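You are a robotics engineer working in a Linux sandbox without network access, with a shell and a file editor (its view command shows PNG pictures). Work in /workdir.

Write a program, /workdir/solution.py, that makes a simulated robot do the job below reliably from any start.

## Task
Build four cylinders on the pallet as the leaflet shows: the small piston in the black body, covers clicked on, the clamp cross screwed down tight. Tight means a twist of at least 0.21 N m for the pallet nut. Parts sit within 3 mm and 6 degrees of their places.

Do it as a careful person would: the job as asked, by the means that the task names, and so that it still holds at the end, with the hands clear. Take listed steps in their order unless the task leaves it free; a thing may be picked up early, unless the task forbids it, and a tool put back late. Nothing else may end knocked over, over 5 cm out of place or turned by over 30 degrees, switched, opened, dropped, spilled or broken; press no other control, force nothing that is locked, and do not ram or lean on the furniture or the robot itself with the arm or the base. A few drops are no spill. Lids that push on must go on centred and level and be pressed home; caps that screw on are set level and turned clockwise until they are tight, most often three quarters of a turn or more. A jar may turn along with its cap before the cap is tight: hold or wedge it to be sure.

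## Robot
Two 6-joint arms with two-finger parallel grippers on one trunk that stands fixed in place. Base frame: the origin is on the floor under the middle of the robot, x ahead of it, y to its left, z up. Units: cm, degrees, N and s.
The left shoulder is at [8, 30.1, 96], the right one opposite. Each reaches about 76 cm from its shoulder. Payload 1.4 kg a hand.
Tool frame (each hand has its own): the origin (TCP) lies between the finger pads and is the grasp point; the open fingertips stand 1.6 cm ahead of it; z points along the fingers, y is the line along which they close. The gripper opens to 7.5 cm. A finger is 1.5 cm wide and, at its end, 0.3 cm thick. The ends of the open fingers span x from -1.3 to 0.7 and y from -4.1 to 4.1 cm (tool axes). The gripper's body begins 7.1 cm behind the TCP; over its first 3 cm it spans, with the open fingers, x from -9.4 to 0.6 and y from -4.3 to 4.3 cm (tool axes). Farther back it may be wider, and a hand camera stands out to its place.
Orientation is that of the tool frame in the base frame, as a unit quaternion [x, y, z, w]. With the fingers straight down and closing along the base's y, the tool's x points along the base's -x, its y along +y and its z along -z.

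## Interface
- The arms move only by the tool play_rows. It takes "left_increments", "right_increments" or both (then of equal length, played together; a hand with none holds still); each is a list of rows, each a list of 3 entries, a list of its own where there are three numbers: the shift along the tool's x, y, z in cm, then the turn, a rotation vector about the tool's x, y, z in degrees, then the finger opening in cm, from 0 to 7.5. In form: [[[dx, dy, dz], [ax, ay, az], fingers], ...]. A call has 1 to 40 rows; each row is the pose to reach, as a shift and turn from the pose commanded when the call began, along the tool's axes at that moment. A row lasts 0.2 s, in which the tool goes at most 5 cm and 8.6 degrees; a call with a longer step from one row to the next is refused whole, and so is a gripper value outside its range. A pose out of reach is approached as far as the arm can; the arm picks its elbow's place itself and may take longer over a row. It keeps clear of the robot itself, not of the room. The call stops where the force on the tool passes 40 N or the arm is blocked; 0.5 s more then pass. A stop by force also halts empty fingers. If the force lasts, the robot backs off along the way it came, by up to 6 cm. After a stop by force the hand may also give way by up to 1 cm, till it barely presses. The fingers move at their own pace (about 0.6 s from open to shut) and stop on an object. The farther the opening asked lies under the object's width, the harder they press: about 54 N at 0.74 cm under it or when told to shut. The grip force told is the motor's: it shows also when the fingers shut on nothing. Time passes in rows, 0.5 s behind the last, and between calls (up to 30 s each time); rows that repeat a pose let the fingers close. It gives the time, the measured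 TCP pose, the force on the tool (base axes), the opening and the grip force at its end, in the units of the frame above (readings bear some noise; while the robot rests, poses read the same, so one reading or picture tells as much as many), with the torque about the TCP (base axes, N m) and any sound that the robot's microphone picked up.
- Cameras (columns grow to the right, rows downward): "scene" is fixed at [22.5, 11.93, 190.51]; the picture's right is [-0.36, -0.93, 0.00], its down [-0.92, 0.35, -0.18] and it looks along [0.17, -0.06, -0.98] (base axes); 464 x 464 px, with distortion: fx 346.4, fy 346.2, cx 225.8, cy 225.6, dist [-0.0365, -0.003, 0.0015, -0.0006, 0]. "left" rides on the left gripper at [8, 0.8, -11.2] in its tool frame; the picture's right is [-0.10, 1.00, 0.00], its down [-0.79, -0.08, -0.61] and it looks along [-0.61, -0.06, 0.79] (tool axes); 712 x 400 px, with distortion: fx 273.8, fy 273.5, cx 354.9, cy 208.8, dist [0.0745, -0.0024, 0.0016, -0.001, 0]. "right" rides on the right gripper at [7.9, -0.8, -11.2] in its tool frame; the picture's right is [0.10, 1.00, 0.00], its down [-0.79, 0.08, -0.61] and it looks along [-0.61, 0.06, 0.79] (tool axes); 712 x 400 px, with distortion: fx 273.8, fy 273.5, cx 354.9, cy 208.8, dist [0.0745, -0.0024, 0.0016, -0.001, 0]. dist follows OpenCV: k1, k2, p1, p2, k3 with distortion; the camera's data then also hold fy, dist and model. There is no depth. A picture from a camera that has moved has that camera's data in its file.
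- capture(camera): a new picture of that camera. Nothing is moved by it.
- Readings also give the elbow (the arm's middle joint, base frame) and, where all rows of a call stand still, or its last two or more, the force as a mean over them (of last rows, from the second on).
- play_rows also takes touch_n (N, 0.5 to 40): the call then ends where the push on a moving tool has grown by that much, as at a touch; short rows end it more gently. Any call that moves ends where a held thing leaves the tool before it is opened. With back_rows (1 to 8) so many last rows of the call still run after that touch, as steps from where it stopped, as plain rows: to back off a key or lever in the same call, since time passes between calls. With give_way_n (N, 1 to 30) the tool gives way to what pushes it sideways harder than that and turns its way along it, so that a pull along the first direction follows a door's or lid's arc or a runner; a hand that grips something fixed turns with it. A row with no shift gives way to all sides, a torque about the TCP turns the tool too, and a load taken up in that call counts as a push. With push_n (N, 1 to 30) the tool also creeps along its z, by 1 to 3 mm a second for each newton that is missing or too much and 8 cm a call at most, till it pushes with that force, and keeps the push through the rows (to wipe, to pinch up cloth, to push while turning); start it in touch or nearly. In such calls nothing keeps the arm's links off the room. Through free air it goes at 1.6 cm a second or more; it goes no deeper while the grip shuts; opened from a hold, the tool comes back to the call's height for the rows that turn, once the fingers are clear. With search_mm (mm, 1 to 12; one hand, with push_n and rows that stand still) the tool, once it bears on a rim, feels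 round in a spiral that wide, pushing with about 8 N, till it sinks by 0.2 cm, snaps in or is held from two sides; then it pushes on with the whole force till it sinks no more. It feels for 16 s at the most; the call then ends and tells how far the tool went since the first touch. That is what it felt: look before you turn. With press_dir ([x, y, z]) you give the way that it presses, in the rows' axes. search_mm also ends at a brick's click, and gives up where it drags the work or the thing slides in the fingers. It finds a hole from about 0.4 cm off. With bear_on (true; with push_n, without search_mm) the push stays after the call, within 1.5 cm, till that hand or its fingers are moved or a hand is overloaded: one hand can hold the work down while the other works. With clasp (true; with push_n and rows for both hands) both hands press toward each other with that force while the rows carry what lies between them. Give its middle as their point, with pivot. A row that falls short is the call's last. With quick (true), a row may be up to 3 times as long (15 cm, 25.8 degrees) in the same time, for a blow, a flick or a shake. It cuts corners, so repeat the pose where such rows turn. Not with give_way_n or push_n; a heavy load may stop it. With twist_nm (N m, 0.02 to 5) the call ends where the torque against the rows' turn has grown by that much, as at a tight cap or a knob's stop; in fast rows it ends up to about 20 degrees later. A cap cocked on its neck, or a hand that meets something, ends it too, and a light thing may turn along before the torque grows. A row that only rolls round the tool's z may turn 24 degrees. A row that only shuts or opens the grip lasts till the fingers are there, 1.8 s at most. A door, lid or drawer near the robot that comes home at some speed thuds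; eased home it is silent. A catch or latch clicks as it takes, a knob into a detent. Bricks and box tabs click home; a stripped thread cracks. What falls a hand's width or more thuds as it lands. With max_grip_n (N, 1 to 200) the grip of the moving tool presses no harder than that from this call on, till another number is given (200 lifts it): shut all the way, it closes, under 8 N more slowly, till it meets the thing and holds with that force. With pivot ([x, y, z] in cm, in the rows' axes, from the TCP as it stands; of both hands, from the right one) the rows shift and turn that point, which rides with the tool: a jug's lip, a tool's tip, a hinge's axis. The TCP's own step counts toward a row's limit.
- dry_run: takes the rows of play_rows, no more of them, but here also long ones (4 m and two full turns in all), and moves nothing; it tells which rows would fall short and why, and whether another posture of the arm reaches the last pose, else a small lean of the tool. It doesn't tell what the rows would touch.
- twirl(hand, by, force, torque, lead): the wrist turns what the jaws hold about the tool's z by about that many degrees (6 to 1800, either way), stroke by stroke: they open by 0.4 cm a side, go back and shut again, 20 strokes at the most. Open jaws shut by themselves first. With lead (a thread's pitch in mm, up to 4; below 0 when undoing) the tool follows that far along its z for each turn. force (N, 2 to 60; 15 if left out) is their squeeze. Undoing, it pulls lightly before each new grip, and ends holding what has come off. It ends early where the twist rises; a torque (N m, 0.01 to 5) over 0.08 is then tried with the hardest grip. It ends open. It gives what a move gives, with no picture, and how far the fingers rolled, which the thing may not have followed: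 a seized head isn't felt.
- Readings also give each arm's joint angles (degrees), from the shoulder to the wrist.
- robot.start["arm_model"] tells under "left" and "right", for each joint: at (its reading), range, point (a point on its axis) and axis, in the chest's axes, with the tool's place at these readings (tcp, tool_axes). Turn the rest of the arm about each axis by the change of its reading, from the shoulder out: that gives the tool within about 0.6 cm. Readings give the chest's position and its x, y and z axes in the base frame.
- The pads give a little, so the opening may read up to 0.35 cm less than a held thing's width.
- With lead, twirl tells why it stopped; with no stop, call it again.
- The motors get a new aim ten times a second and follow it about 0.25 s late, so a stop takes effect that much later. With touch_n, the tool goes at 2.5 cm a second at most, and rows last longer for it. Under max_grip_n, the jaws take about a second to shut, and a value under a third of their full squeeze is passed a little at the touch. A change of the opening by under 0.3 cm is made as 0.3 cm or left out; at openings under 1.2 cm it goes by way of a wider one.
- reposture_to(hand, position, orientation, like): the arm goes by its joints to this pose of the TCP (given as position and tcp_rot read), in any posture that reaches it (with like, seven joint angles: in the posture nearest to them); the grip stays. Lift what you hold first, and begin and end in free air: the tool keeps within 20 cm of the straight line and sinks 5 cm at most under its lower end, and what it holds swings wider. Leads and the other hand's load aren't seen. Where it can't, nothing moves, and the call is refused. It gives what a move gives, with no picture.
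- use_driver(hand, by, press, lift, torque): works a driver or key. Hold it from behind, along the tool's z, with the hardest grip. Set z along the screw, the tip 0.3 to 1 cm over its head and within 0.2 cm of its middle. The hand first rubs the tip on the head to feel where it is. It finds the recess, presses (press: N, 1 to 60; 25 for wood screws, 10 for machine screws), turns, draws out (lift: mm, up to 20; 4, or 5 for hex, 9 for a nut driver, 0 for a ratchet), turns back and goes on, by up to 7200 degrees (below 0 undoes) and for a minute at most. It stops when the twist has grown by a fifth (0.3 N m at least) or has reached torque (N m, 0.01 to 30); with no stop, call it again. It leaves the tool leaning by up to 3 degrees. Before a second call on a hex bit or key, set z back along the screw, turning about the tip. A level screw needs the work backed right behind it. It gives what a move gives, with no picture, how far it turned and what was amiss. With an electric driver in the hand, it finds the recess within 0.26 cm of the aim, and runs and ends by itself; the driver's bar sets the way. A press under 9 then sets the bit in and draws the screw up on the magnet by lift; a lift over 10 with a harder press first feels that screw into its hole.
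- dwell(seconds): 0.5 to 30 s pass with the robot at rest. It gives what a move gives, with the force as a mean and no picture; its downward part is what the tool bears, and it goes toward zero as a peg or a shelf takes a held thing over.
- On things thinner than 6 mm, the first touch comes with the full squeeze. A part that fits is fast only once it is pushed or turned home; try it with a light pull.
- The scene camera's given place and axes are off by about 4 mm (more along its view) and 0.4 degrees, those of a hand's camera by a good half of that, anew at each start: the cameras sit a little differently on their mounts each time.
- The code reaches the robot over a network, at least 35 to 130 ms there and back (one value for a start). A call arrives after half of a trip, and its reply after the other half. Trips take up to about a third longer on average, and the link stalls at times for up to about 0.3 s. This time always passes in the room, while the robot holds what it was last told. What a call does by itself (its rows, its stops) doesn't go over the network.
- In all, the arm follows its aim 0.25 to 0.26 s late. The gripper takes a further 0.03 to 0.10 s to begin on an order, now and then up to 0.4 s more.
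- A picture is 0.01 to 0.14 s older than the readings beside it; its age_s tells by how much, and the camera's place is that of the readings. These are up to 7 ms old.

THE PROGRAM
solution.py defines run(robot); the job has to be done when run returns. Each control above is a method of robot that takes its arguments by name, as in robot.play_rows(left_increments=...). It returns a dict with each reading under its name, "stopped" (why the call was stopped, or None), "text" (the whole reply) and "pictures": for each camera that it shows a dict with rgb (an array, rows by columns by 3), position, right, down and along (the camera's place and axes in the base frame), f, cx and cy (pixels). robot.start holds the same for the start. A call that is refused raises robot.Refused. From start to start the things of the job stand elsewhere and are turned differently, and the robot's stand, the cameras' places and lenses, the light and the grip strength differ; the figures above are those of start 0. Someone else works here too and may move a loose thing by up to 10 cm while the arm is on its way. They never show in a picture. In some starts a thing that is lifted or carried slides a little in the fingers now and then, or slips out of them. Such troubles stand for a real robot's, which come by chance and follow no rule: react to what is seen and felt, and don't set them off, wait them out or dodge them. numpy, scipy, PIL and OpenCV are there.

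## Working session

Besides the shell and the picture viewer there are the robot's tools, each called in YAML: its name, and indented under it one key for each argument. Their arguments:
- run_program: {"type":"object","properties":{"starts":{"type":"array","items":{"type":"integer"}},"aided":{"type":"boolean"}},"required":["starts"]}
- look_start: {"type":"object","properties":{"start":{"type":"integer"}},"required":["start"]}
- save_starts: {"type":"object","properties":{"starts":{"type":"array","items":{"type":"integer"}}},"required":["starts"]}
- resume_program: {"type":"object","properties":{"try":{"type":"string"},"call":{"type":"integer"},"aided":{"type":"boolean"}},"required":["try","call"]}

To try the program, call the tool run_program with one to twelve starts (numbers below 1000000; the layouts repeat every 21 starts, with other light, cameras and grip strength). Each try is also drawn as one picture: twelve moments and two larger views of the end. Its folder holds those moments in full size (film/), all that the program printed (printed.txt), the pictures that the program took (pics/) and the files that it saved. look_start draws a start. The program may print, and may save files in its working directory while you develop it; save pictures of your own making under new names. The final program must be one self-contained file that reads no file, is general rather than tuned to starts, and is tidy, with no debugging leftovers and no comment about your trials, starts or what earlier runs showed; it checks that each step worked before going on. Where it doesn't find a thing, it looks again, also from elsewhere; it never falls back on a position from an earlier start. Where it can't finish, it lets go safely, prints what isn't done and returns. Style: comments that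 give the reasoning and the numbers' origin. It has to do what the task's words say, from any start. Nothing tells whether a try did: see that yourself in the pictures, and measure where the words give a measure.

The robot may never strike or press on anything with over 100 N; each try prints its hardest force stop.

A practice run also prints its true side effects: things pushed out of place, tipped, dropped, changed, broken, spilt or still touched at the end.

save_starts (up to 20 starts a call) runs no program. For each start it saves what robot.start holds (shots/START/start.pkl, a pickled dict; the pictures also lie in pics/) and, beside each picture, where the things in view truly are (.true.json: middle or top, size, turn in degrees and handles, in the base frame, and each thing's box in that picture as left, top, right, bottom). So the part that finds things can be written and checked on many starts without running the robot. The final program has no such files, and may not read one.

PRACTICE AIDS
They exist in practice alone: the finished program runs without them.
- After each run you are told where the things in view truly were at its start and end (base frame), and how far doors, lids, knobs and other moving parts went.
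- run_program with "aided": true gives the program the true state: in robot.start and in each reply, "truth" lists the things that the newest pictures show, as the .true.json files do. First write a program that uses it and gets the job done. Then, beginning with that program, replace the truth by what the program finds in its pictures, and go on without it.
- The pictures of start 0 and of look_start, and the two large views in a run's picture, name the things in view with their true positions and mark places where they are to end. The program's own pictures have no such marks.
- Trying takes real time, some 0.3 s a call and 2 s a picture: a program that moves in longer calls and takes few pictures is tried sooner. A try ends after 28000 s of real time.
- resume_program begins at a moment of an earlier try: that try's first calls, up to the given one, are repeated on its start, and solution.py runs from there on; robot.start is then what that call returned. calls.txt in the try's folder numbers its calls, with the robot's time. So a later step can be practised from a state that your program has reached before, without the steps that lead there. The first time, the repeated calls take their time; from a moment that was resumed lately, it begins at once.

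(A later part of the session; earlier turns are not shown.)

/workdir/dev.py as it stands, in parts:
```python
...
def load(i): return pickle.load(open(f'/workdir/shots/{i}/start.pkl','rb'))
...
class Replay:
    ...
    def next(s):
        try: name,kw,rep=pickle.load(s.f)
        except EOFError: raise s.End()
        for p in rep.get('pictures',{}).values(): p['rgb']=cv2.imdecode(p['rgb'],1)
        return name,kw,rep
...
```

run_program:
  starts: [2112,2113,2114,2115,2116,2117,2118,2119,2120,2121,2122,2123]

```text
start 2112: the program ran to its end; ended at 996 s after 776 calls; force stops 0; side effects: none; picture: runs/031_start2112/film.png
truly, at the start (base frame, cm): cylinder pallet middle [55.6, 41.3, 78.0], turned 94.0 degrees; cylinder body middle [50.7, 24.0, 75.6], turned -106.0 degrees; large piston middle [62.7, 0.5, 76.3], turned 15.0 degrees; return spring middle [39.1, 4.9, 74.8], turned 24.0 degrees; cylinder body middle [31.4, 4.9, 75.6], turned 62.0 degrees; small piston middle [31.8, -21.3, 76.3], turned 170.0 degrees; return spring middle [41.3, -42.3, 74.8], turned 157.0 degrees; cylinder body middle [33.8, 48.2, 75.6], turned 4.0 degrees; large piston middle [64.8, -24.3, 76.3], turned -19.0 degrees; return spring middle [45.4, -11.6, 74.8], turned -176.0 degrees; cylinder body middle [62.9, 9.8, 75.6], turned -175.0 degrees; large piston middle [42.4, -33.1, 76.3], turned -97.0 degrees; return spring middle [30.8, -13.9, 74.8], turned 107.0 degrees; clamp cross middle [54.6, -16.2, 75.1], turned 21.0 degrees; cylinder cover middle [38.9, 10.6, 74.7], turned 63.0 degrees; cylinder cover middle [31.7, -4.4, 74.7], turned 25.0 degrees
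truly, at the end (base frame, cm): cylinder pallet middle [51.5, 2.0, 79.0], turned -90.0 degrees; cylinder body middle [55.0, 5.3, 77.4], turned -77.0 degrees; large piston middle [48.2, 5.4, 78.5], turned 9.0 degrees; cylinder body middle [54.9, -1.5, 77.4], turned 71.0 degrees; cylinder body middle [48.2, 5.4, 77.4], turned -62.0 degrees; large piston middle [48.1, -1.4, 78.5], turned 11.0 degrees; cylinder body middle [48.1, -1.4, 77.4], turned -160.0 degrees; large piston middle [55.0, 5.3, 78.5], turned -53.0 degrees; clamp cross middle [51.5, 2.0, 81.1], turned 0.0 degrees; cylinder cover middle [48.1, -1.4, 79.2], turned 48.0 degrees; cylinder cover middle [55.0, 5.3, 79.2], turned 89.0 degrees; cylinder cover middle [48.2, 5.4, 79.2], turned 131.0 degrees; cylinder cover middle [54.9, -1.5, 79.2], turned -1.0 degrees; pallet nut middle [51.5, 2.0, 83.5], turned -102.0 degrees; yellow patch lead middle [34.0, 63.0, 74.3]; green patch lead middle [42.2, 63.0, 74.3]
The four cylinders are built: 4 clicks were heard, and the nut took 0.39 N m.

start 2113: the program ran to its end; ended at 922 s after 725 calls; force stops 0; side effects: none; picture: runs/031_start2113/film.png
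truly, at the start (base frame, cm): cylinder pallet middle [52.6, 34.4, 78.0], turned 154.0 degrees; cylinder body middle [29.2, 36.2, 75.6], turned -128.0 degrees; large piston middle [32.3, -33.3, 76.3], turned -7.0 degrees; return spring middle [57.4, -40.3, 74.8], turned -80.0 degrees; cylinder body middle [58.0, 7.2, 75.6], turned -97.0 degrees; small piston middle [41.1, -17.1, 76.3], turned -144.0 degrees; return spring middle [24.3, -12.2, 74.8], turned 124.0 degrees; cylinder body middle [35.8, 43.7, 75.6], turned 138.0 degrees; large piston middle [32.0, -3.1, 76.3], turned 159.0 degrees; return spring middle [29.7, -17.3, 74.8], turned -139.0 degrees; cylinder body middle [37.6, 23.9, 75.6], turned -60.0 degrees; large piston middle [29.2, -23.9, 76.3], turned 3.0 degrees; return spring middle [33.7, 8.2, 74.8], turned -161.0 degrees; clamp cross middle [55.5, -27.5, 75.1], turned -107.0 degrees; cylinder cover middle [22.2, 15.2, 74.7], turned -70.0 degrees; cylinder cover middle [52.9, -14.4, 74.7], turned -93.0 degrees
truly, at the end (base frame, cm): cylinder pallet middle [46.5, 2.0, 79.0], turned -90.0 degrees; cylinder body middle [43.1, -1.4, 77.4], turned 171.0 degrees; large piston middle [43.1, -1.4, 78.5], turned 38.0 degrees; cylinder body middle [49.8, -1.4, 77.4], turned -110.0 degrees; small piston middle [49.8, -1.4, 78.5], turned -134.0 degrees; cylinder body middle [43.1, 5.4, 77.4], turned 78.0 degrees; large piston middle [50.0, 5.4, 78.5], turned 178.0 degrees; cylinder body middle [49.9, 5.4, 77.4], turned -30.0 degrees; large piston middle [43.1, 5.4, 78.5], turned 13.0 degrees; clamp cross middle [46.5, 2.0, 81.1], turned -91.0 degrees; cylinder cover middle [43.1, 5.4, 79.2], turned 146.0 degrees; cylinder cover middle [49.9, 5.4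, 79.2], turned -74.0 degrees; cylinder cover middle [43.1, -1.4, 79.2], turned -62.0 degrees; cylinder cover middle [49.8, -1.4, 79.2], turned -141.0 degrees; pallet nut middle [46.5, 2.0, 83.5], turned 31.0 degrees; green patch lead middle [37.2, 63.0, 74.3]
The four cylinders are built: 4 clicks were heard, and the nut took 0.42 N m.

start 2114: the program ran to its end; ended at 872 s after 679 calls; force stops 0; side effects: none; picture: runs/031_start2114/film.png
truly, at the start (base frame, cm): cylinder pallet middle [48.0, 26.4, 78.0], turned 177.0 degrees; cylinder body middle [35.4, 38.8, 75.6], turned -7.0 degrees; large piston middle [34.7, 2.0, 76.3], turned 49.0 degrees; return spring middle [33.1, 13.2, 74.8], turned 65.0 degrees; cylinder body middle [29.4, 19.5, 75.6], turned -89.0 degrees; small piston middle [39.9, -35.6, 76.3], turned 67.0 degrees; return spring middle [52.7, -29.8, 74.8], turned 50.0 degrees; cylinder body middle [48.8, 44.5, 75.6], turned -147.0 degrees; large piston middle [27.9, -11.9, 76.3], turned -136.0 degrees; return spring middle [31.5, -7.2, 74.8], turned -176.0 degrees; cylinder body middle [37.9, 52.4, 75.6], turned 36.0 degrees; large piston middle [48.1, -23.6, 76.3], turned -37.0 degrees; return spring middle [43.9, -30.1, 74.8], turned -42.0 degrees; clamp cross middle [40.5, -12.2, 75.1], turned -163.0 degrees; cylinder cover middle [58.6, 8.6, 74.7], turned 102.0 degrees; cylinder cover middle [31.4, 31.6, 74.7], turned 43.0 degrees
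truly, at the end (base frame, cm): cylinder pallet middle [46.5, 7.0, 79.0], turned -90.0 degrees; cylinder body middle [43.0, 3.6, 77.4], turned -22.0 degrees; large piston middle [49.9, 10.3, 78.5], turned 68.0 degrees; cylinder body middle [49.8, 3.5, 77.4], turned -70.0 degrees; small piston middle [49.8, 3.5, 78.5], turned 116.0 degrees; cylinder body middle [43.1, 10.3, 77.4], turned 162.0 degrees; large piston middle [43.1, 10.3, 78.5], turned -102.0 degrees; cylinder body middle [49.9, 10.3, 77.4], turned 10.0 degrees; large piston middle [43.0, 3.6, 78.5], turned -7.0 degrees; clamp cross middle [46.4, 6.9, 81.1], turned 179.0 degrees; cylinder cover middle [49.9, 10.3, 79.2], turned 126.0 degrees; cylinder cover middle [43.1, 10.3, 79.2], turned -24.0 degrees; cylinder cover middle [43.0, 3.6, 79.2], turned 170.0 degrees; cylinder cover middle [49.8, 3.5, 79.2], turned 51.0 degrees; pallet nut middle [46.5, 7.0, 83.5], turned -121.0 degrees; green patch lead middle [37.2, 68.0, 74.3]
The four cylinders are built: 4 clicks were heard, and the nut took 0.38 N m.

start 2115: the program ran to its end; ended at 999 s after 740 calls; force stops 0; side effects: none; picture: runs/031_start2115/film.png
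truly, at the start (base frame, cm): cylinder pallet middle [54.1, 40.7, 78.0], turned -2.0 degrees; cylinder body middle [54.0, 25.5, 75.6], turned 136.0 degrees; large piston middle [65.6, 4.5, 76.3], turned 27.0 degrees; return spring middle [48.7, -35.7, 74.8], turned 11.0 degrees; cylinder body middle [33.6, 14.5, 75.6], turned 177.0 degrees; small piston middle [37.3, -7.8, 76.3], turned -154.0 degrees; return spring middle [32.6, -10.2, 74.8], turned 62.0 degrees; cylinder body middle [38.2, 33.2, 75.6], turned -121.0 degrees; large piston middle [55.3, -31.6, 76.3], turned -94.0 degrees; return spring middle [29.7, -41.4, 74.8], turned 141.0 degrees; cylinder body middle [37.7, 8.0, 75.6], turned -32.0 degrees; large piston middle [41.0, -15.6, 76.3], turned 57.0 degrees; return spring middle [50.5, -22.6, 74.8], turned -139.0 degrees; clamp cross middle [75.5, -25.6, 75.1], turned -52.0 degrees; cylinder cover middle [30.8, -22.0, 74.7], turned -105.0 degrees; cylinder cover middle [38.0, -2.3, 74.7], turned -69.0 degrees
truly, at the end (base frame, cm): cylinder pallet middle [51.5, 2.0, 79.0], turned -90.0 degrees; cylinder body middle [48.1, -1.4, 77.4], turned 142.0 degrees; large piston middle [48.1, -1.4, 78.5], turned 16.0 degrees; cylinder body middle [54.8, -1.5, 77.4], turned -158.0 degrees; cylinder body middle [48.2, 5.3, 77.4], turned -156.0 degrees; large piston middle [48.2, 5.4, 78.5], turned -54.0 degrees; cylinder body middle [54.9, 5.3, 77.4], turned -62.0 degrees; large piston middle [54.9, 5.3, 78.5], turned 80.0 degrees; clamp cross middle [51.4, 2.0, 81.1], turned -2.0 degrees; cylinder cover middle [48.1, -1.4, 79.2], turned -106.0 degrees; cylinder cover middle [54.8, -1.5, 79.2], turned -59.0 degrees; cylinder cover middle [54.9, 5.3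, 79.2], turned -63.0 degrees; cylinder cover middle [48.2, 5.3, 79.2], turned -57.0 degrees; pallet nut middle [51.5, 2.0, 83.5], turned -55.0 degrees; yellow patch lead middle [34.0, 63.0, 74.3]; green patch lead middle [42.2, 63.0, 74.3]
The four cylinders are built: 4 clicks were heard, and the nut took 0.39 N m.

start 2116: the program ran to its end; ended at 907 s after 706 calls; force stops 0; side effects: none; picture: runs/031_start2116/film.png
truly, at the start (base frame, cm): cylinder pallet middle [51.7, 25.1, 78.0], turned -99.0 degrees; cylinder body middle [39.3, 20.8, 75.6], turned -152.0 degrees; large piston middle [51.1, -17.9, 76.3], turned 37.0 degrees; return spring middle [32.8, -10.0, 74.8], turned -23.0 degrees; cylinder body middle [64.3, -3.6, 75.6], turned -168.0 degrees; small piston middle [63.6, -16.0, 76.3], turned 96.0 degrees; return spring middle [53.3, -29.3, 74.8], turned 74.0 degrees; cylinder body middle [32.3, 34.6, 75.6], turned 11.0 degrees; large piston middle [37.0, -39.6, 76.3], turned 112.0 degrees; return spring middle [64.1, -9.4, 74.8], turned -170.0 degrees; cylinder body middle [40.4, 10.9, 75.6], turned -37.0 degrees; large piston middle [70.1, -29.7, 76.3], turned -141.0 degrees; return spring middle [29.5, -26.2, 74.8], turned 111.0 degrees; clamp cross middle [59.5, -39.7, 75.1], turned 148.0 degrees; cylinder cover middle [60.3, 9.9, 74.7], turned -55.0 degrees; cylinder cover middle [37.8, 2.6, 74.7], turned 100.0 degrees
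truly, at the end (base frame, cm): cylinder pallet middle [51.5, -3.0, 79.0], turned -90.0 degrees; cylinder body middle [54.9, 0.4, 77.4], turned 136.0 degrees; large piston middle [54.9, 0.4, 78.5], turned 53.0 degrees; cylinder body middle [54.8, -6.4, 77.4], turned -112.0 degrees; small piston middle [54.8, -6.4, 78.5], turned 98.0 degrees; cylinder body middle [48.1, 0.4, 77.4], turned -35.0 degrees; large piston middle [48.1, 0.4, 78.5], turned 166.0 degrees; cylinder body middle [48.1, -6.4, 77.4], turned -57.0 degrees; large piston middle [48.1, -6.4, 78.5], turned -110.0 degrees; clamp cross middle [51.5, -3.0, 81.1], turned 180.0 degrees; cylinder cover middle [48.1, -6.4, 79.2], turned -71.0 degrees; cylinder cover middle [54.8, -6.4, 79.2], turned 44.0 degrees; cylinder cover middle [54.9, 0.4, 79.2], turned 68.0 degrees; cylinder cover middle [48.1, 0.4, 79.2], turned 54.0 degrees; pallet nut middle [51.5, -3.0, 83.5], turned -149.0 degrees; yellow patch lead middle [34.0, 58.0, 74.3]
The four cylinders are built: 4 clicks were heard, and the nut took 0.38 N m.

start 2117: the program ran to its end; ended at 840 s after 675 calls; force stops 0; side effects: none; picture: runs/031_start2117/film.png
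truly, at the start (base frame, cm): cylinder pallet middle [50.0, 37.1, 78.0], turned 118.0 degrees; cylinder body middle [35.0, 28.9, 75.6], turned -136.0 degrees; large piston middle [58.8, 13.6, 76.3], turned 51.0 degrees; return spring middle [25.9, -15.4, 74.8], turned 29.0 degrees; cylinder body middle [42.6, 22.7, 75.6], turned 174.0 degrees; small piston middle [32.4, -9.7, 76.3], turned -5.0 degrees; return spring middle [31.9, 6.0, 74.8], turned 67.0 degrees; cylinder body middle [23.6, 28.1, 75.6], turned 166.0 degrees; large piston middle [27.0, -9.5, 76.3], turned 68.0 degrees; return spring middle [43.6, -8.9, 74.8], turned 89.0 degrees; cylinder body middle [56.8, 20.9, 75.6], turned 48.0 degrees; large piston middle [36.0, -14.5, 76.3], turned -57.0 degrees; return spring middle [49.3, -8.5, 74.8], turned -151.0 degrees; clamp cross middle [42.6, -27.7, 75.1], turned 94.0 degrees; cylinder cover middle [32.1, 18.7, 74.7], turned 114.0 degrees; cylinder cover middle [28.0, 41.7, 74.7], turned -160.0 degrees
truly, at the end (base frame, cm): cylinder pallet middle [46.5, 7.0, 79.0], turned -90.0 degrees; cylinder body middle [49.9, 10.4, 77.4], turned -130.0 degrees; large piston middle [43.0, 3.7, 78.5], turned 36.0 degrees; cylinder body middle [49.9, 3.6, 77.4], turned 155.0 degrees; small piston middle [49.8, 3.6, 78.5], turned 16.0 degrees; cylinder body middle [43.1, 10.5, 77.4], turned -148.0 degrees; large piston middle [49.9, 10.4, 78.5], turned 103.0 degrees; cylinder body middle [43.0, 3.7, 77.4], turned 58.0 degrees; large piston middle [43.1, 10.5, 78.5], turned -28.0 degrees; clamp cross middle [46.5, 7.0, 81.1], turned 89.0 degrees; cylinder cover middle [49.9, 10.4, 79.2], turned 133.0 degrees; cylinder cover middle [49.9, 3.6, 79.2], turned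 124.0 degrees; cylinder cover middle [43.1, 10.5, 79.2], turned -54.0 degrees; cylinder cover middle [43.0, 3.7, 79.2], turned 83.0 degrees; pallet nut middle [46.5, 7.0, 83.5], turned 48.0 degrees; yellow patch lead middle [29.0, 68.0, 74.3]
The four cylinders are built: 4 clicks were heard, and the nut took 0.48 N m.

start 2118: the program ran to its end; ended at 1181 s after 849 calls; force stops 0; side effects: none; picture: runs/031_start2118/film.png
truly, at the start (base frame, cm): cylinder pallet middle [53.3, 28.3, 78.0], turned 91.0 degrees; cylinder body middle [40.1, 22.7, 75.6], turned 18.0 degrees; large piston middle [36.9, -10.5, 76.3], turned -7.0 degrees; return spring middle [35.5, 15.3, 74.8], turned 138.0 degrees; cylinder body middle [62.0, 12.6, 75.6], turned 41.0 degrees; small piston middle [38.6, 8.4, 76.3], turned -74.0 degrees; return spring middle [48.6, -10.3, 74.8], turned -3.0 degrees; cylinder body middle [61.1, 44.9, 75.6], turned -112.0 degrees; large piston middle [48.6, -6.2, 76.3], turned 21.0 degrees; return spring middle [33.9, -4.7, 74.8], turned -106.0 degrees; cylinder body middle [34.8, 39.5, 75.6], turned -164.0 degrees; large piston middle [56.7, -9.8, 76.3], turned -116.0 degrees; return spring middle [39.5, -27.2, 74.8], turned -111.0 degrees; clamp cross middle [57.8, -25.1, 75.1], turned -19.0 degrees; cylinder cover middle [33.0, -17.0, 74.7], turned 165.0 degrees; cylinder cover middle [46.1, -23.6, 74.7], turned -38.0 degrees
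truly, at the end (base frame, cm): cylinder pallet middle [51.5, 7.0, 79.0], turned -90.0 degrees; cylinder body middle [48.1, 3.6, 77.4], turned 30.0 degrees; large piston middle [54.9, 10.3, 78.5], turned 28.0 degrees; cylinder body middle [54.9, 3.6, 77.4], turned 21.0 degrees; small piston middle [55.0, 3.6, 78.5], turned -70.0 degrees; cylinder body middle [48.2, 10.4, 77.4], turned -153.0 degrees; large piston middle [48.2, 10.4, 78.5], turned 35.0 degrees; cylinder body middle [55.0, 10.3, 77.4], turned -171.0 degrees; large piston middle [48.1, 3.6, 78.5], turned -96.0 degrees; clamp cross middle [51.6, 7.0, 81.1], turned 0.0 degrees; cylinder cover middle [55.0, 10.3, 79.2], turned -136.0 degrees; cylinder cover middle [48.2, 10.4, 79.2], turned -8.0 degrees; cylinder cover middle [54.9, 3.6, 79.2], turned -8.0 degrees; cylinder cover middle [48.1, 3.6, 79.2], turned -24.0 degrees; pallet nut middle [51.5, 7.0, 83.5], turned 105.0 degrees; yellow patch lead middle [34.0, 68.0, 74.3]
The four cylinders are built: 4 clicks were heard, and the nut took 0.42 N m.

start 2119: the program ran to its end; ended at 973 s after 783 calls; force stops 0; side effects: none; picture: runs/031_start2119/film.png
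truly, at the start (base frame, cm): cylinder pallet middle [54.7, 48.5, 78.0], turned -55.0 degrees; cylinder body middle [56.0, 28.8, 75.6], turned 4.0 degrees; large piston middle [45.7, -15.8, 76.3], turned -25.0 degrees; return spring middle [54.7, -5.3, 74.8], turned -167.0 degrees; cylinder body middle [39.9, 26.6, 75.6], turned -72.0 degrees; small piston middle [45.2, -30.1, 76.3], turned 174.0 degrees; return spring middle [39.3, 12.1, 74.8], turned 178.0 degrees; cylinder body middle [30.9, 43.1, 75.6], turned 134.0 degrees; large piston middle [65.1, -20.8, 76.3], turned 160.0 degrees; return spring middle [65.0, -16.6, 74.8], turned 71.0 degrees; cylinder body middle [32.3, 9.0, 75.6], turned -174.0 degrees; large piston middle [39.8, -15.7, 76.3], turned -142.0 degrees; return spring middle [38.6, -29.7, 74.8], turned 108.0 degrees; clamp cross middle [54.1, -13.8, 75.1], turned 92.0 degrees; cylinder cover middle [35.1, 0.7, 74.7], turned 81.0 degrees; cylinder cover middle [33.0, -8.2, 74.7], turned 46.0 degrees
truly, at the end (base frame, cm): cylinder pallet middle [51.5, 12.0, 79.0], turned -90.0 degrees; cylinder body middle [54.9, 15.4, 77.4], turned 25.0 degrees; large piston middle [48.2, 15.4, 78.5], turned -1.0 degrees; cylinder body middle [54.8, 8.6, 77.4], turned -90.0 degrees; small piston middle [54.8, 8.6, 78.5], turned -146.0 degrees; cylinder body middle [48.2, 15.4, 77.4], turned 87.0 degrees; large piston middle [48.1, 8.6, 78.5], turned -171.0 degrees; cylinder body middle [48.1, 8.6, 77.4], turned 165.0 degrees; clamp cross middle [51.5, 12.0, 81.1], turned 89.0 degrees; cylinder cover middle [54.9, 15.4, 79.2], turned 125.0 degrees; cylinder cover middle [54.8, 8.6, 79.2], turned 76.0 degrees; cylinder cover middle [48.1, 8.6, 79.2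], turned -129.0 degrees; cylinder cover middle [48.2, 15.4, 79.2], turned -103.0 degrees; pallet nut middle [51.5, 12.0, 83.5], turned 38.0 degrees; green patch lead middle [50.4, 73.0, 74.3]
The four cylinders are built: 4 clicks were heard, and the nut took 0.46 N m.

start 2120: the program ran to its end; ended at 929 s after 735 calls; force stops 0; side effects: none; picture: runs/031_start2120/film.png
truly, at the start (base frame, cm): cylinder pallet middle [60.3, 42.5, 78.0], turned 80.0 degrees; cylinder body middle [34.5, 45.0, 75.6], turned 141.0 degrees; large piston middle [42.3, -20.6, 76.3], turned -133.0 degrees; return spring middle [57.5, -27.2, 74.8], turned 127.0 degrees; cylinder body middle [58.8, 25.9, 75.6], turned -147.0 degrees; small piston middle [42.6, -25.5, 76.3], turned -134.0 degrees; return spring middle [30.4, -9.7, 74.8], turned 178.0 degrees; cylinder body middle [47.4, 31.1, 75.6], turned -134.0 degrees; large piston middle [57.7, -9.5, 76.3], turned -163.0 degrees; return spring middle [54.5, -17.0, 74.8], turned -158.0 degrees; cylinder body middle [30.5, 10.7, 75.6], turned 70.0 degrees; large piston middle [41.0, 7.8, 76.3], turned -81.0 degrees; return spring middle [56.1, -20.7, 74.8], turned -112.0 degrees; clamp cross middle [39.4, -10.6, 75.1], turned 115.0 degrees; cylinder cover middle [33.8, 0.7, 74.7], turned -77.0 degrees; cylinder cover middle [60.7, 18.6, 74.7], turned -152.0 degrees
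truly, at the end (base frame, cm): cylinder pallet middle [51.5, 7.0, 79.0], turned -90.0 degrees; cylinder body middle [54.9, 10.4, 77.4], turned 134.0 degrees; large piston middle [48.1, 3.7, 78.5], turned -109.0 degrees; cylinder body middle [54.9, 3.6, 77.4], turned -166.0 degrees; small piston middle [54.9, 3.7, 78.5], turned -102.0 degrees; cylinder body middle [48.1, 10.5, 77.4], turned -160.0 degrees; large piston middle [48.1, 10.5, 78.5], turned -140.0 degrees; cylinder body middle [48.1, 3.7, 77.4], turned 49.0 degrees; large piston middle [54.9, 10.4, 78.5], turned -66.0 degrees; clamp cross middle [51.5, 7.0, 81.1], turned 179.0 degrees; cylinder cover middle [54.9, 10.4, 79.2], turned -32.0 degrees; cylinder cover middle [48.1, 3.7, 79.2], turned -163.0 degrees; cylinder cover middle [54.9, 3.6, 79.2], turned 151.0 degrees; cylinder cover middle [48.1, 10.5, 79.2], turned -86.0 degrees; pallet nut middle [51.5, 7.0, 83.5], turned -179.0 degrees; yellow patch lead middle [34.0, 68.0, 74.3]
The four cylinders are built: 4 clicks were heard, and the nut took 0.56 N m.

start 2121: the program ran to its end; ended at 972 s after 722 calls; force stops 0; side effects: none; picture: runs/031_start2121/film.png
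truly, at the start (base frame, cm): cylinder pallet middle [58.7, 44.2, 78.0], turned 17.0 degrees; cylinder body middle [35.8, 37.7, 75.6], turned -153.0 degrees; large piston middle [51.9, -32.7, 76.3], turned -146.0 degrees; return spring middle [36.0, -24.6, 74.8], turned -107.0 degrees; cylinder body middle [61.1, 28.0, 75.6], turned -14.0 degrees; small piston middle [44.5, -23.7, 76.3], turned 100.0 degrees; return spring middle [64.9, -19.4, 74.8], turned -88.0 degrees; cylinder body middle [29.3, 57.8, 75.6], turned -97.0 degrees; large piston middle [46.4, -9.7, 76.3], turned -125.0 degrees; return spring middle [40.2, -27.4, 74.8], turned 115.0 degrees; cylinder body middle [44.1, 53.0, 75.6], turned -168.0 degrees; large piston middle [39.6, -18.5, 76.3], turned 65.0 degrees; return spring middle [29.2, -23.9, 74.8], turned 2.0 degrees; clamp cross middle [54.8, -15.8, 75.1], turned -177.0 degrees; cylinder cover middle [44.1, 28.6, 74.7], turned 111.0 degrees; cylinder cover middle [55.9, -0.4, 74.7], turned 9.0 degrees
truly, at the end (base frame, cm): cylinder pallet middle [51.5, 12.0, 79.0], turned -90.0 degrees; cylinder body middle [55.0, 15.4, 77.4], turned -147.0 degrees; large piston middle [48.1, 8.6, 78.5], turned -100.0 degrees; cylinder body middle [54.9, 8.6, 77.4], turned -35.0 degrees; cylinder body middle [48.2, 15.4, 77.4], turned -172.0 degrees; large piston middle [54.9, 15.4, 78.5], turned -94.0 degrees; cylinder body middle [48.1, 8.6, 77.4], turned 163.0 degrees; large piston middle [48.2, 15.4, 78.5], turned 100.0 degrees; clamp cross middle [51.6, 12.0, 81.1], turned 179.0 degrees; cylinder cover middle [48.2, 15.4, 79.2], turned 91.0 degrees; cylinder cover middle [48.1, 8.6, 79.2], turned -31.0 degrees; cylinder cover middle [54.9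, 8.6, 79.2], turned -58.0 degrees; cylinder cover middle [55.0, 15.4, 79.2], turned 21.0 degrees; pallet nut middle [51.5, 12.0, 83.5], turned 89.0 degrees; yellow patch lead middle [34.0, 73.0, 74.3]; green patch lead middle [42.2, 73.0, 74.3]
The four cylinders are built: 4 clicks were heard, and the nut took 0.42 N m.

start 2122: the program ran to its end; ended at 1092 s after 808 calls; force stops 0; side effects: none; picture: runs/031_start2122/film.png
truly, at the start (base frame, cm): cylinder pallet middle [56.9, 26.0, 78.0], turned 94.0 degrees; cylinder body middle [44.6, 35.3, 75.6], turned 94.0 degrees; large piston middle [42.3, -32.3, 76.3], turned -118.0 degrees; return spring middle [33.7, -32.3, 74.8], turned 137.0 degrees; cylinder body middle [43.4, 22.6, 75.6], turned 54.0 degrees; small piston middle [41.3, 14.1, 76.3], turned 121.0 degrees; return spring middle [46.9, -0.9, 74.8], turned 4.0 degrees; cylinder body middle [62.5, 38.6, 75.6], turned 81.0 degrees; large piston middle [52.2, -42.8, 76.3], turned -156.0 degrees; return spring middle [39.6, -27.8, 74.8], turned 13.0 degrees; cylinder body middle [68.3, 4.4, 75.6], turned -68.0 degrees; large piston middle [44.3, -41.1, 76.3], turned -149.0 degrees; return spring middle [38.2, -35.4, 74.8], turned -87.0 degrees; clamp cross middle [62.0, -24.1, 75.1], turned -141.0 degrees; cylinder cover middle [49.8, 41.8, 74.7], turned 107.0 degrees; cylinder cover middle [43.0, -7.4, 74.7], turned -166.0 degrees
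truly, at the end (base frame, cm): cylinder pallet middle [56.5, 1.9, 79.0], turned -90.0 degrees; cylinder body middle [53.1, -1.5, 77.4], turned 83.0 degrees; large piston middle [53.1, -1.5, 78.5], turned -83.0 degrees; cylinder body middle [59.9, -1.5, 77.4], turned 71.0 degrees; small piston middle [59.8, -1.6, 78.5], turned 96.0 degrees; cylinder body middle [53.1, 5.3, 77.4], turned 45.0 degrees; large piston middle [59.9, 5.3, 78.5], turned -97.0 degrees; cylinder body middle [59.9, 5.3, 77.4], turned -114.0 degrees; large piston middle [53.1, 5.3, 78.5], turned -106.0 degrees; clamp cross middle [56.5, 1.9, 81.1], turned -90.0 degrees; cylinder cover middle [59.9, -1.5, 79.2], turned 57.0 degrees; cylinder cover middle [59.9, 5.3, 79.2], turned -172.0 degrees; cylinder cover middle [53.1, -1.5, 79.2], turned 18.0 degrees; cylinder cover middle [53.1, 5.3, 79.2], turned 105.0 degrees; pallet nut middle [56.5, 1.9, 83.5], turned 129.0 degrees; green patch lead middle [47.2, 63.0, 74.3]
The four cylinders are built: 4 clicks were heard, and the nut took 0.48 N m.

start 2123: the program ran to its end; ended at 940 s after 827 calls; force stops 0; side effects: none; picture: runs/031_start2123/film.png
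truly, at the start (base frame, cm): cylinder pallet middle [69.1, 33.3, 78.0], turned -127.0 degrees; cylinder body middle [43.2, 20.2, 75.6], turned -144.0 degrees; large piston middle [57.0, 10.3, 76.3], turned 115.0 degrees; return spring middle [37.9, -35.3, 74.8], turned 71.0 degrees; cylinder body middle [50.1, 15.5, 75.6], turned 178.0 degrees; small piston middle [52.0, -41.9, 76.3], turned 39.0 degrees; return spring middle [44.4, -39.7, 74.8], turned 51.0 degrees; cylinder body middle [41.0, 29.8, 75.6], turned -64.0 degrees; large piston middle [40.2, -28.3, 76.3], turned -42.0 degrees; return spring middle [60.7, -37.6, 74.8], turned 150.0 degrees; cylinder body middle [36.2, 38.0, 75.6], turned -64.0 degrees; large piston middle [36.3, -43.2, 76.3], turned -120.0 degrees; return spring middle [72.9, -35.6, 74.8], turned 137.0 degrees; clamp cross middle [59.3, -23.6, 75.1], turned 100.0 degrees; cylinder cover middle [42.0, -6.1, 74.7], turned 91.0 degrees; cylinder cover middle [63.8, 18.7, 74.7], turned -95.0 degrees
truly, at the end (base frame, cm): cylinder pallet middle [56.5, -3.0, 79.0], turned -90.0 degrees; cylinder body middle [60.0, 0.3, 77.4], turned 160.0 degrees; large piston middle [53.1, 0.4, 78.5], turned 99.0 degrees; cylinder body middle [59.9, -6.5, 77.4], turned -153.0 degrees; small piston middle [59.9, -6.5, 78.5], turned 77.0 degrees; cylinder body middle [53.1, 0.4, 77.4], turned -100.0 degrees; large piston middle [53.1, -6.4, 78.5], turned -22.0 degrees; cylinder body middle [53.1, -6.4, 77.4], turned -90.0 degrees; large piston middle [60.0, 0.3, 78.5], turned -58.0 degrees; clamp cross middle [56.5, -3.0, 81.1], turned 89.0 degrees; cylinder cover middle [60.0, 0.3, 79.2], turned 86.0 degrees; cylinder cover middle [53.1, -6.4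, 79.2], turned -101.0 degrees; cylinder cover middle [53.1, 0.4, 79.2], turned -136.0 degrees; cylinder cover middle [59.9, -6.5, 79.2], turned 117.0 degrees; pallet nut middle [56.5, -3.0, 83.5], turned -88.0 degrees; yellow patch lead middle [39.0, 58.0, 74.3]
The four cylinders are built: 4 clicks were heard, and the nut took 0.36 N m.
```

```bash
cd /workdir && for s in 2112 2113 2114 2115 2116 2117 2118 2119 2120 2121 2122 2123; do echo "== $s: $(ls runs/031_start$s/pics | grep -c png) pics"; cat runs/031_start$s/printed.txt | cut -c1-200; done; ls runs/031_start2112; ls runs/031_start2112/film; ls runs/031_start2112/pics | head; head -20 runs/031_start2112/calls.txt | cut -c1-200
```

```text
== 2112: 227 pics
The four cylinders are built: 4 clicks were heard, and the nut took 0.39 N m.
== 2113: 236 pics
The four cylinders are built: 4 clicks were heard, and the nut took 0.42 N m.
== 2114: 221 pics
The four cylinders are built: 4 clicks were heard, and the nut took 0.38 N m.
== 2115: 239 pics
The four cylinders are built: 4 clicks were heard, and the nut took 0.39 N m.
== 2116: 211 pics
The four cylinders are built: 4 clicks were heard, and the nut took 0.38 N m.
== 2117: 212 pics
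The four cylinders are built: 4 clicks were heard, and the nut took 0.48 N m.
== 2118: 287 pics
The four cylinders are built: 4 clicks were heard, and the nut took 0.42 N m.
== 2119: 245 pics
The four cylinders are built: 4 clicks were heard, and the nut took 0.46 N m.
== 2120: 225 pics
The four cylinders are built: 4 clicks were heard, and the nut took 0.56 N m.
== 2121: 195 pics
The four cylinders are built: 4 clicks were heard, and the nut took 0.42 N m.
== 2122: 217 pics
The four cylinders are built: 4 clicks were heard, and the nut took 0.48 N m.
== 2123: 300 pics
The four cylinders are built: 4 clicks were heard, and the nut took 0.36 N m.
calls.txt
film
film.png
pics
printed.txt
solution.py
00_0s.png
01_47s.png
02_87s.png
03_124s.png
04_172s.png
05_245s.png
06_308s.png
07_434s.png
08_601s.png
09_743s.png
10_871s.png
11_996s.png
000_left.json
000_left.png
000_right.json
000_right.png
000_scene.json
000_scene.png
005_left.json
005_left.png
006_left.json
006_left.png
1 1.4 s play_rows
2 3.4 s play_rows
3 6.3 s play_rows
4 6.4 s capture
5 6.5 s capture
6 7.5 s play_rows
7 7.6 s capture
8 7.8 s capture
9 9.2 s play_rows
10 9.3 s capture
11 9.4 s capture
12 10.9 s play_rows
13 11.0 s capture
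14 11.1 s capture
15 12.9 s play_rows
16 13.0 s capture
17 13.2 s capture
18 15.2 s play_rows
19 15.3 s capture
20 15.4 s capture
```

View /workdir/runs/031_start2112/film.png

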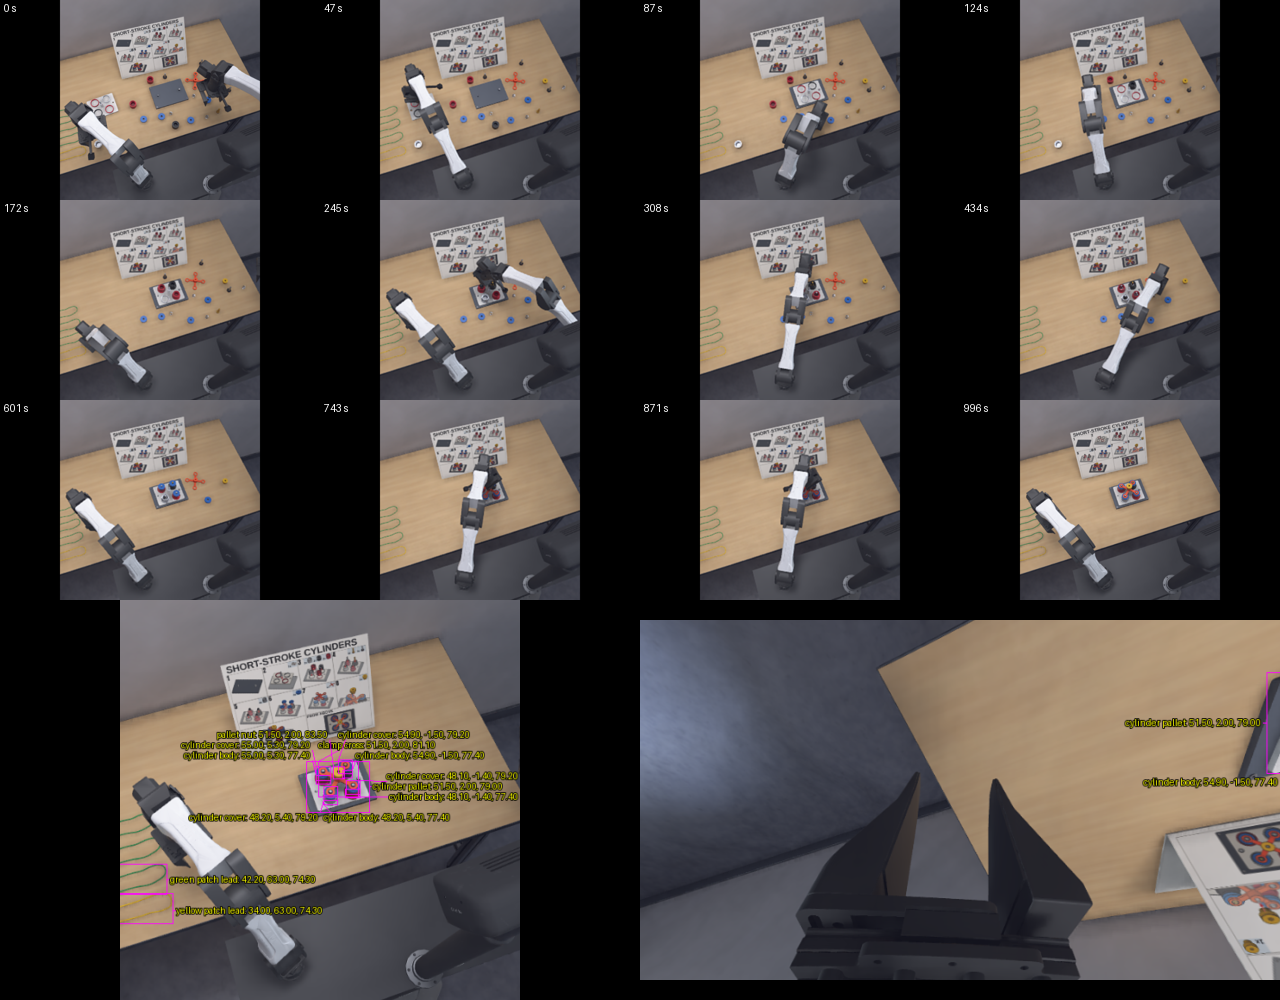

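```bash
cd /workdir && cat runs/031_start2112/pics/005_left.json | head -c 900; echo; cat > tmp/hidden.py <<'EOF'
import sys, json, glob, os
import numpy as np, cv2
from PIL import Image
P = {2112:(51.5,2),2113:(46.5,2),2114:(46.5,7),2115:(51.5,2),2116:(51.5,-3),2117:(46.5,7),2118:(51.5,7),2119:(51.5,12),2120:(51.5,7),2121:(51.5,12),2122:(56.5,2),2123:(56.5,-3)}
def proj(c, p):
    R = np.array([c['right'], c['down'], c['along']]); q = R @ (np.array(p) - c['position'])
    return np.array([c['cx'] + c['f']*q[0]/q[2], c['cy'] + c['f']*q[1]/q[2]]), q[2]
tiles = []
for s,(x,y) in P.items():
    best = None
    for f in sorted(glob.glob(f'runs/031_start{s}/pics/*_left.png') + glob.glob(f'runs/031_start{s}/pics/*_right.png'), key=lambda f:int(os.path.basename(f).split('_')[0])):
        c = json.load(open(f[:-4]+'.json'))
        if 'position' not in c: continue
        u, d = proj(c, [x,y,79])
        if not (8 < d < 24 and 120 < u[0] < 590 and 60 < u[1] < 300): continue
        im = np.array(Image.open(f).convert('RGB'))
        r = int(c['f']*7.5/d)
        x0,y0 = int(u[0])-r, int(u[1])-r
        pad = np.pad(im, ((300,300),(300,300),(0,0)))
        crop = pad[y0+300:y0+300+2*r, x0+300:x0+300+2*r]
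        hsv = cv2.cvtColor(crop, cv2.COLOR_RGB2HSV)
        k = r//4
        inner = hsv[k:-k,k:-k]
        blue = ((inner[...,0]>100)&(inner[...,0]<125)&(inner[...,1]>120)&(inner[...,2]>70)).mean()
        if blue < 0.004: best = (f, crop)
        elif best is not None and blue > 0.05 and int(os.path.basename(f).split('_')[0]) > 380: break
    f, crop = best
    t = cv2.resize(crop, (400,400), interpolation=cv2.INTER_CUBIC)
    t = (255*(t/255.)**0.7).astype(np.uint8)
    cv2.putText(t, f'{s} {os.path.basename(f)}', (4,16), 0, 0.5, (255,255,0), 1)
    tiles.append(t)
Image.fromarray(np.vstack([np.hstack(tiles[i:i+4]) for i in range(0,12,4)])).save('tmp/a.png')
EOF
python tmp/hidden.py
```

```text
{"position": [42.33, 18.59, 100.92], "right": [0.8211, 0.5701, 0.03], "down": [0.3271, -0.513, 0.7936], "along": [0.4678, -0.6419, -0.6077], "f": 273.8, "cx": 354.9, "cy": 208.8, "fy": 273.5, "dist": [0.0745, -0.0024, 0.0016, -0.001, 0], "model": "radial", "age_s": 0.032}
```

View /workdir/tmp/a.png

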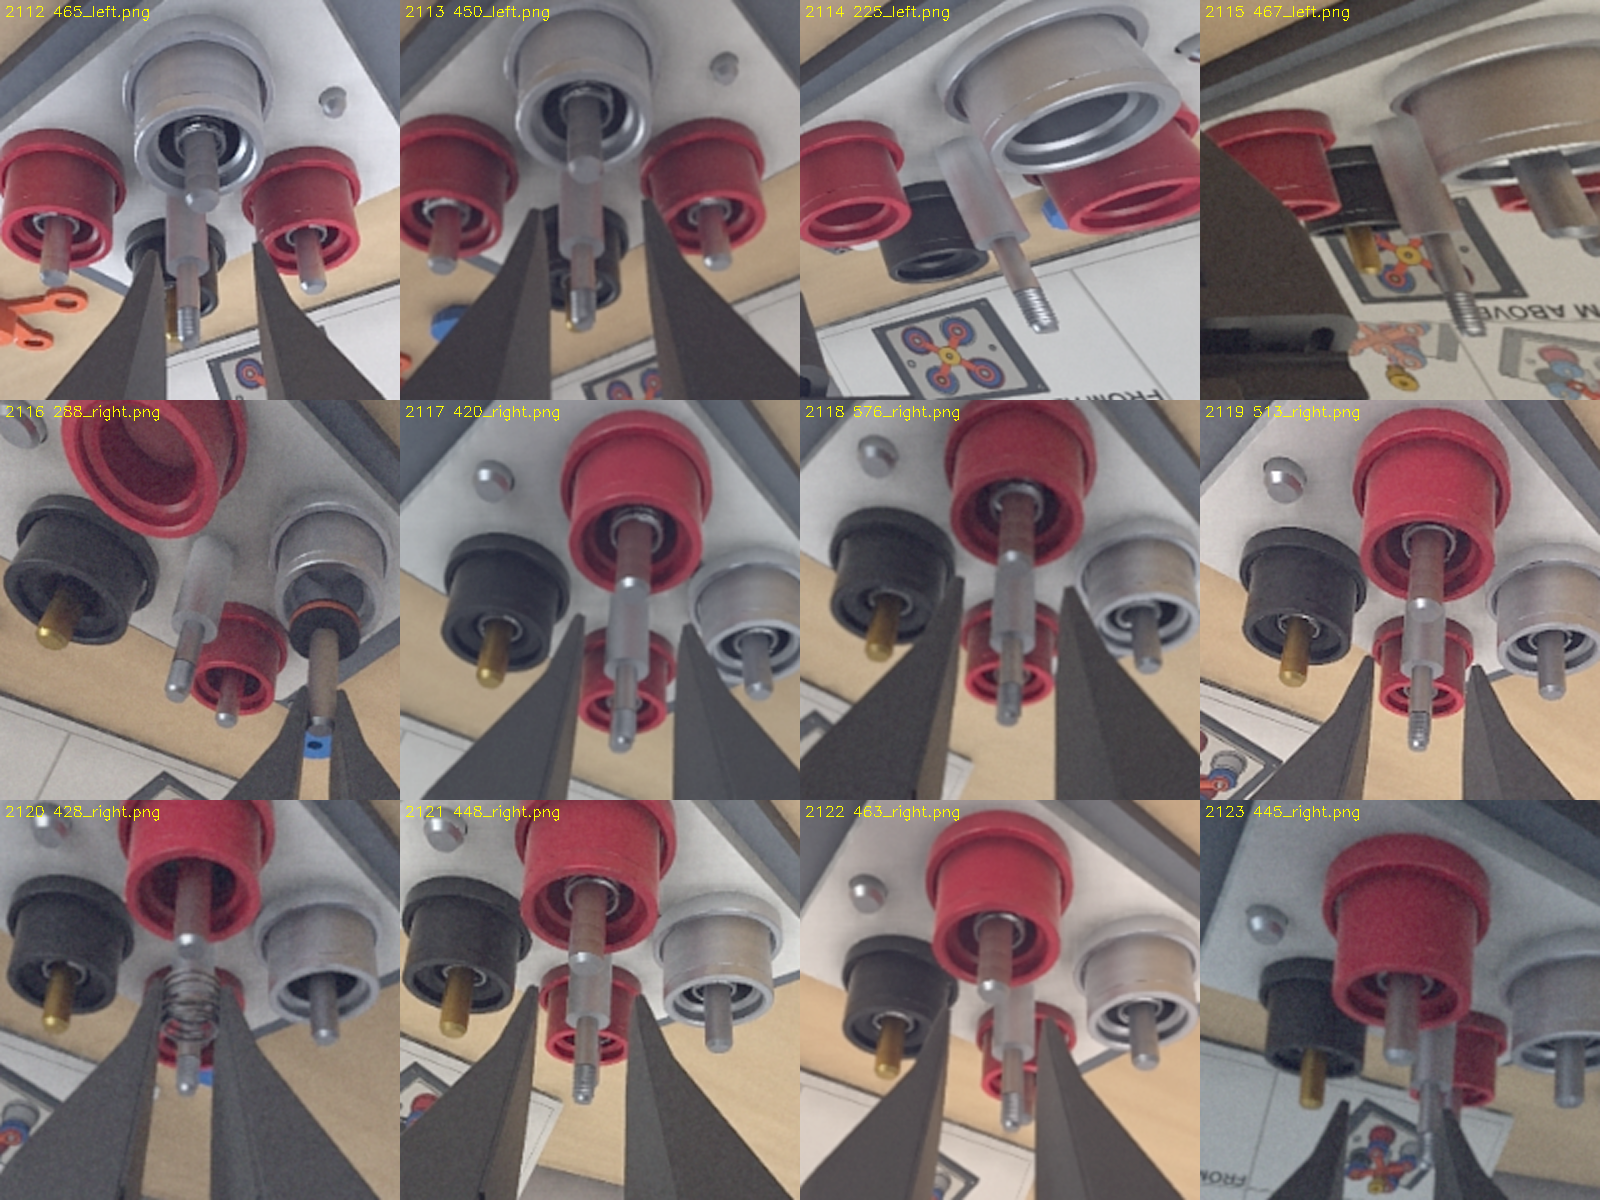

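```bash
cd /workdir && cat > tmp/hidden2.py <<'EOF'
import sys, json, glob, os
import numpy as np, cv2
from PIL import Image
P = {2112:(51.5,2),2113:(46.5,2),2114:(46.5,7),2115:(51.5,2),2116:(51.5,-3),2117:(46.5,7),2118:(51.5,7),2119:(51.5,12),2120:(51.5,7),2121:(51.5,12),2122:(56.5,2),2123:(56.5,-3)}
def proj(c, p):
    R = np.array([c['right'], c['down'], c['along']]); q = R @ (np.array(p) - c['position'])
    return np.array([c['cx'] + c['f']*q[0]/q[2], c['cy'] + c['f']*q[1]/q[2]]), q[2]
num = lambda f:int(os.path.basename(f).split('_')[0])
def blue(im):
    hsv = cv2.cvtColor(im, cv2.COLOR_RGB2HSV)
    return ((hsv[...,0]>100)&(hsv[...,0]<125)&(hsv[...,1]>110)&(hsv[...,2]>60))
rows = []
sel = [int(a) for a in sys.argv[1:]]
for s in sel:
    x,y = P[s]
    files = sorted(glob.glob(f'runs/031_start{s}/pics/*_left.png') + glob.glob(f'runs/031_start{s}/pics/*_right.png'), key=num)
    views = []
    for f in files:
        c = json.load(open(f[:-4]+'.json'))
        if 'position' not in c: continue
        u, d = proj(c, [x,y,79])
        if not (6 < d < 26 and 100 < u[0] < 610 and 0 < u[1] < 360): continue
        im = np.array(Image.open(f).convert('RGB'))
        r = int(c['f']*7/d)
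        pad = np.pad(im, ((400,400),(400,400),(0,0)))
        crop = pad[int(u[1])-r+400:int(u[1])+r+400, int(u[0])-r+400:int(u[0])+r+400]
        views.append((f, crop, blue(crop).mean()))
    # first view with much blue: first cover held over the pallet
    k = next(i for i,v in enumerate(views) if v[2] > 0.025 and num(v[0]) > 330)
    tiles = []
    for f,crop,_ in views[k-3:k+1]:
        t = cv2.resize(crop, (330,330), interpolation=cv2.INTER_CUBIC)
        t = (255*(t/255.)**0.65).astype(np.uint8)
        cv2.putText(t, f'{s} {os.path.basename(f)}', (4,16), 0, 0.5, (255,255,0), 1)
        tiles.append(t)
    rows.append(np.hstack(tiles))
Image.fromarray(np.vstack(rows)).save('tmp/a.png')
EOF
python tmp/hidden2.py 2114 2115 2116 2120 2123
```

```text
(no output)
```

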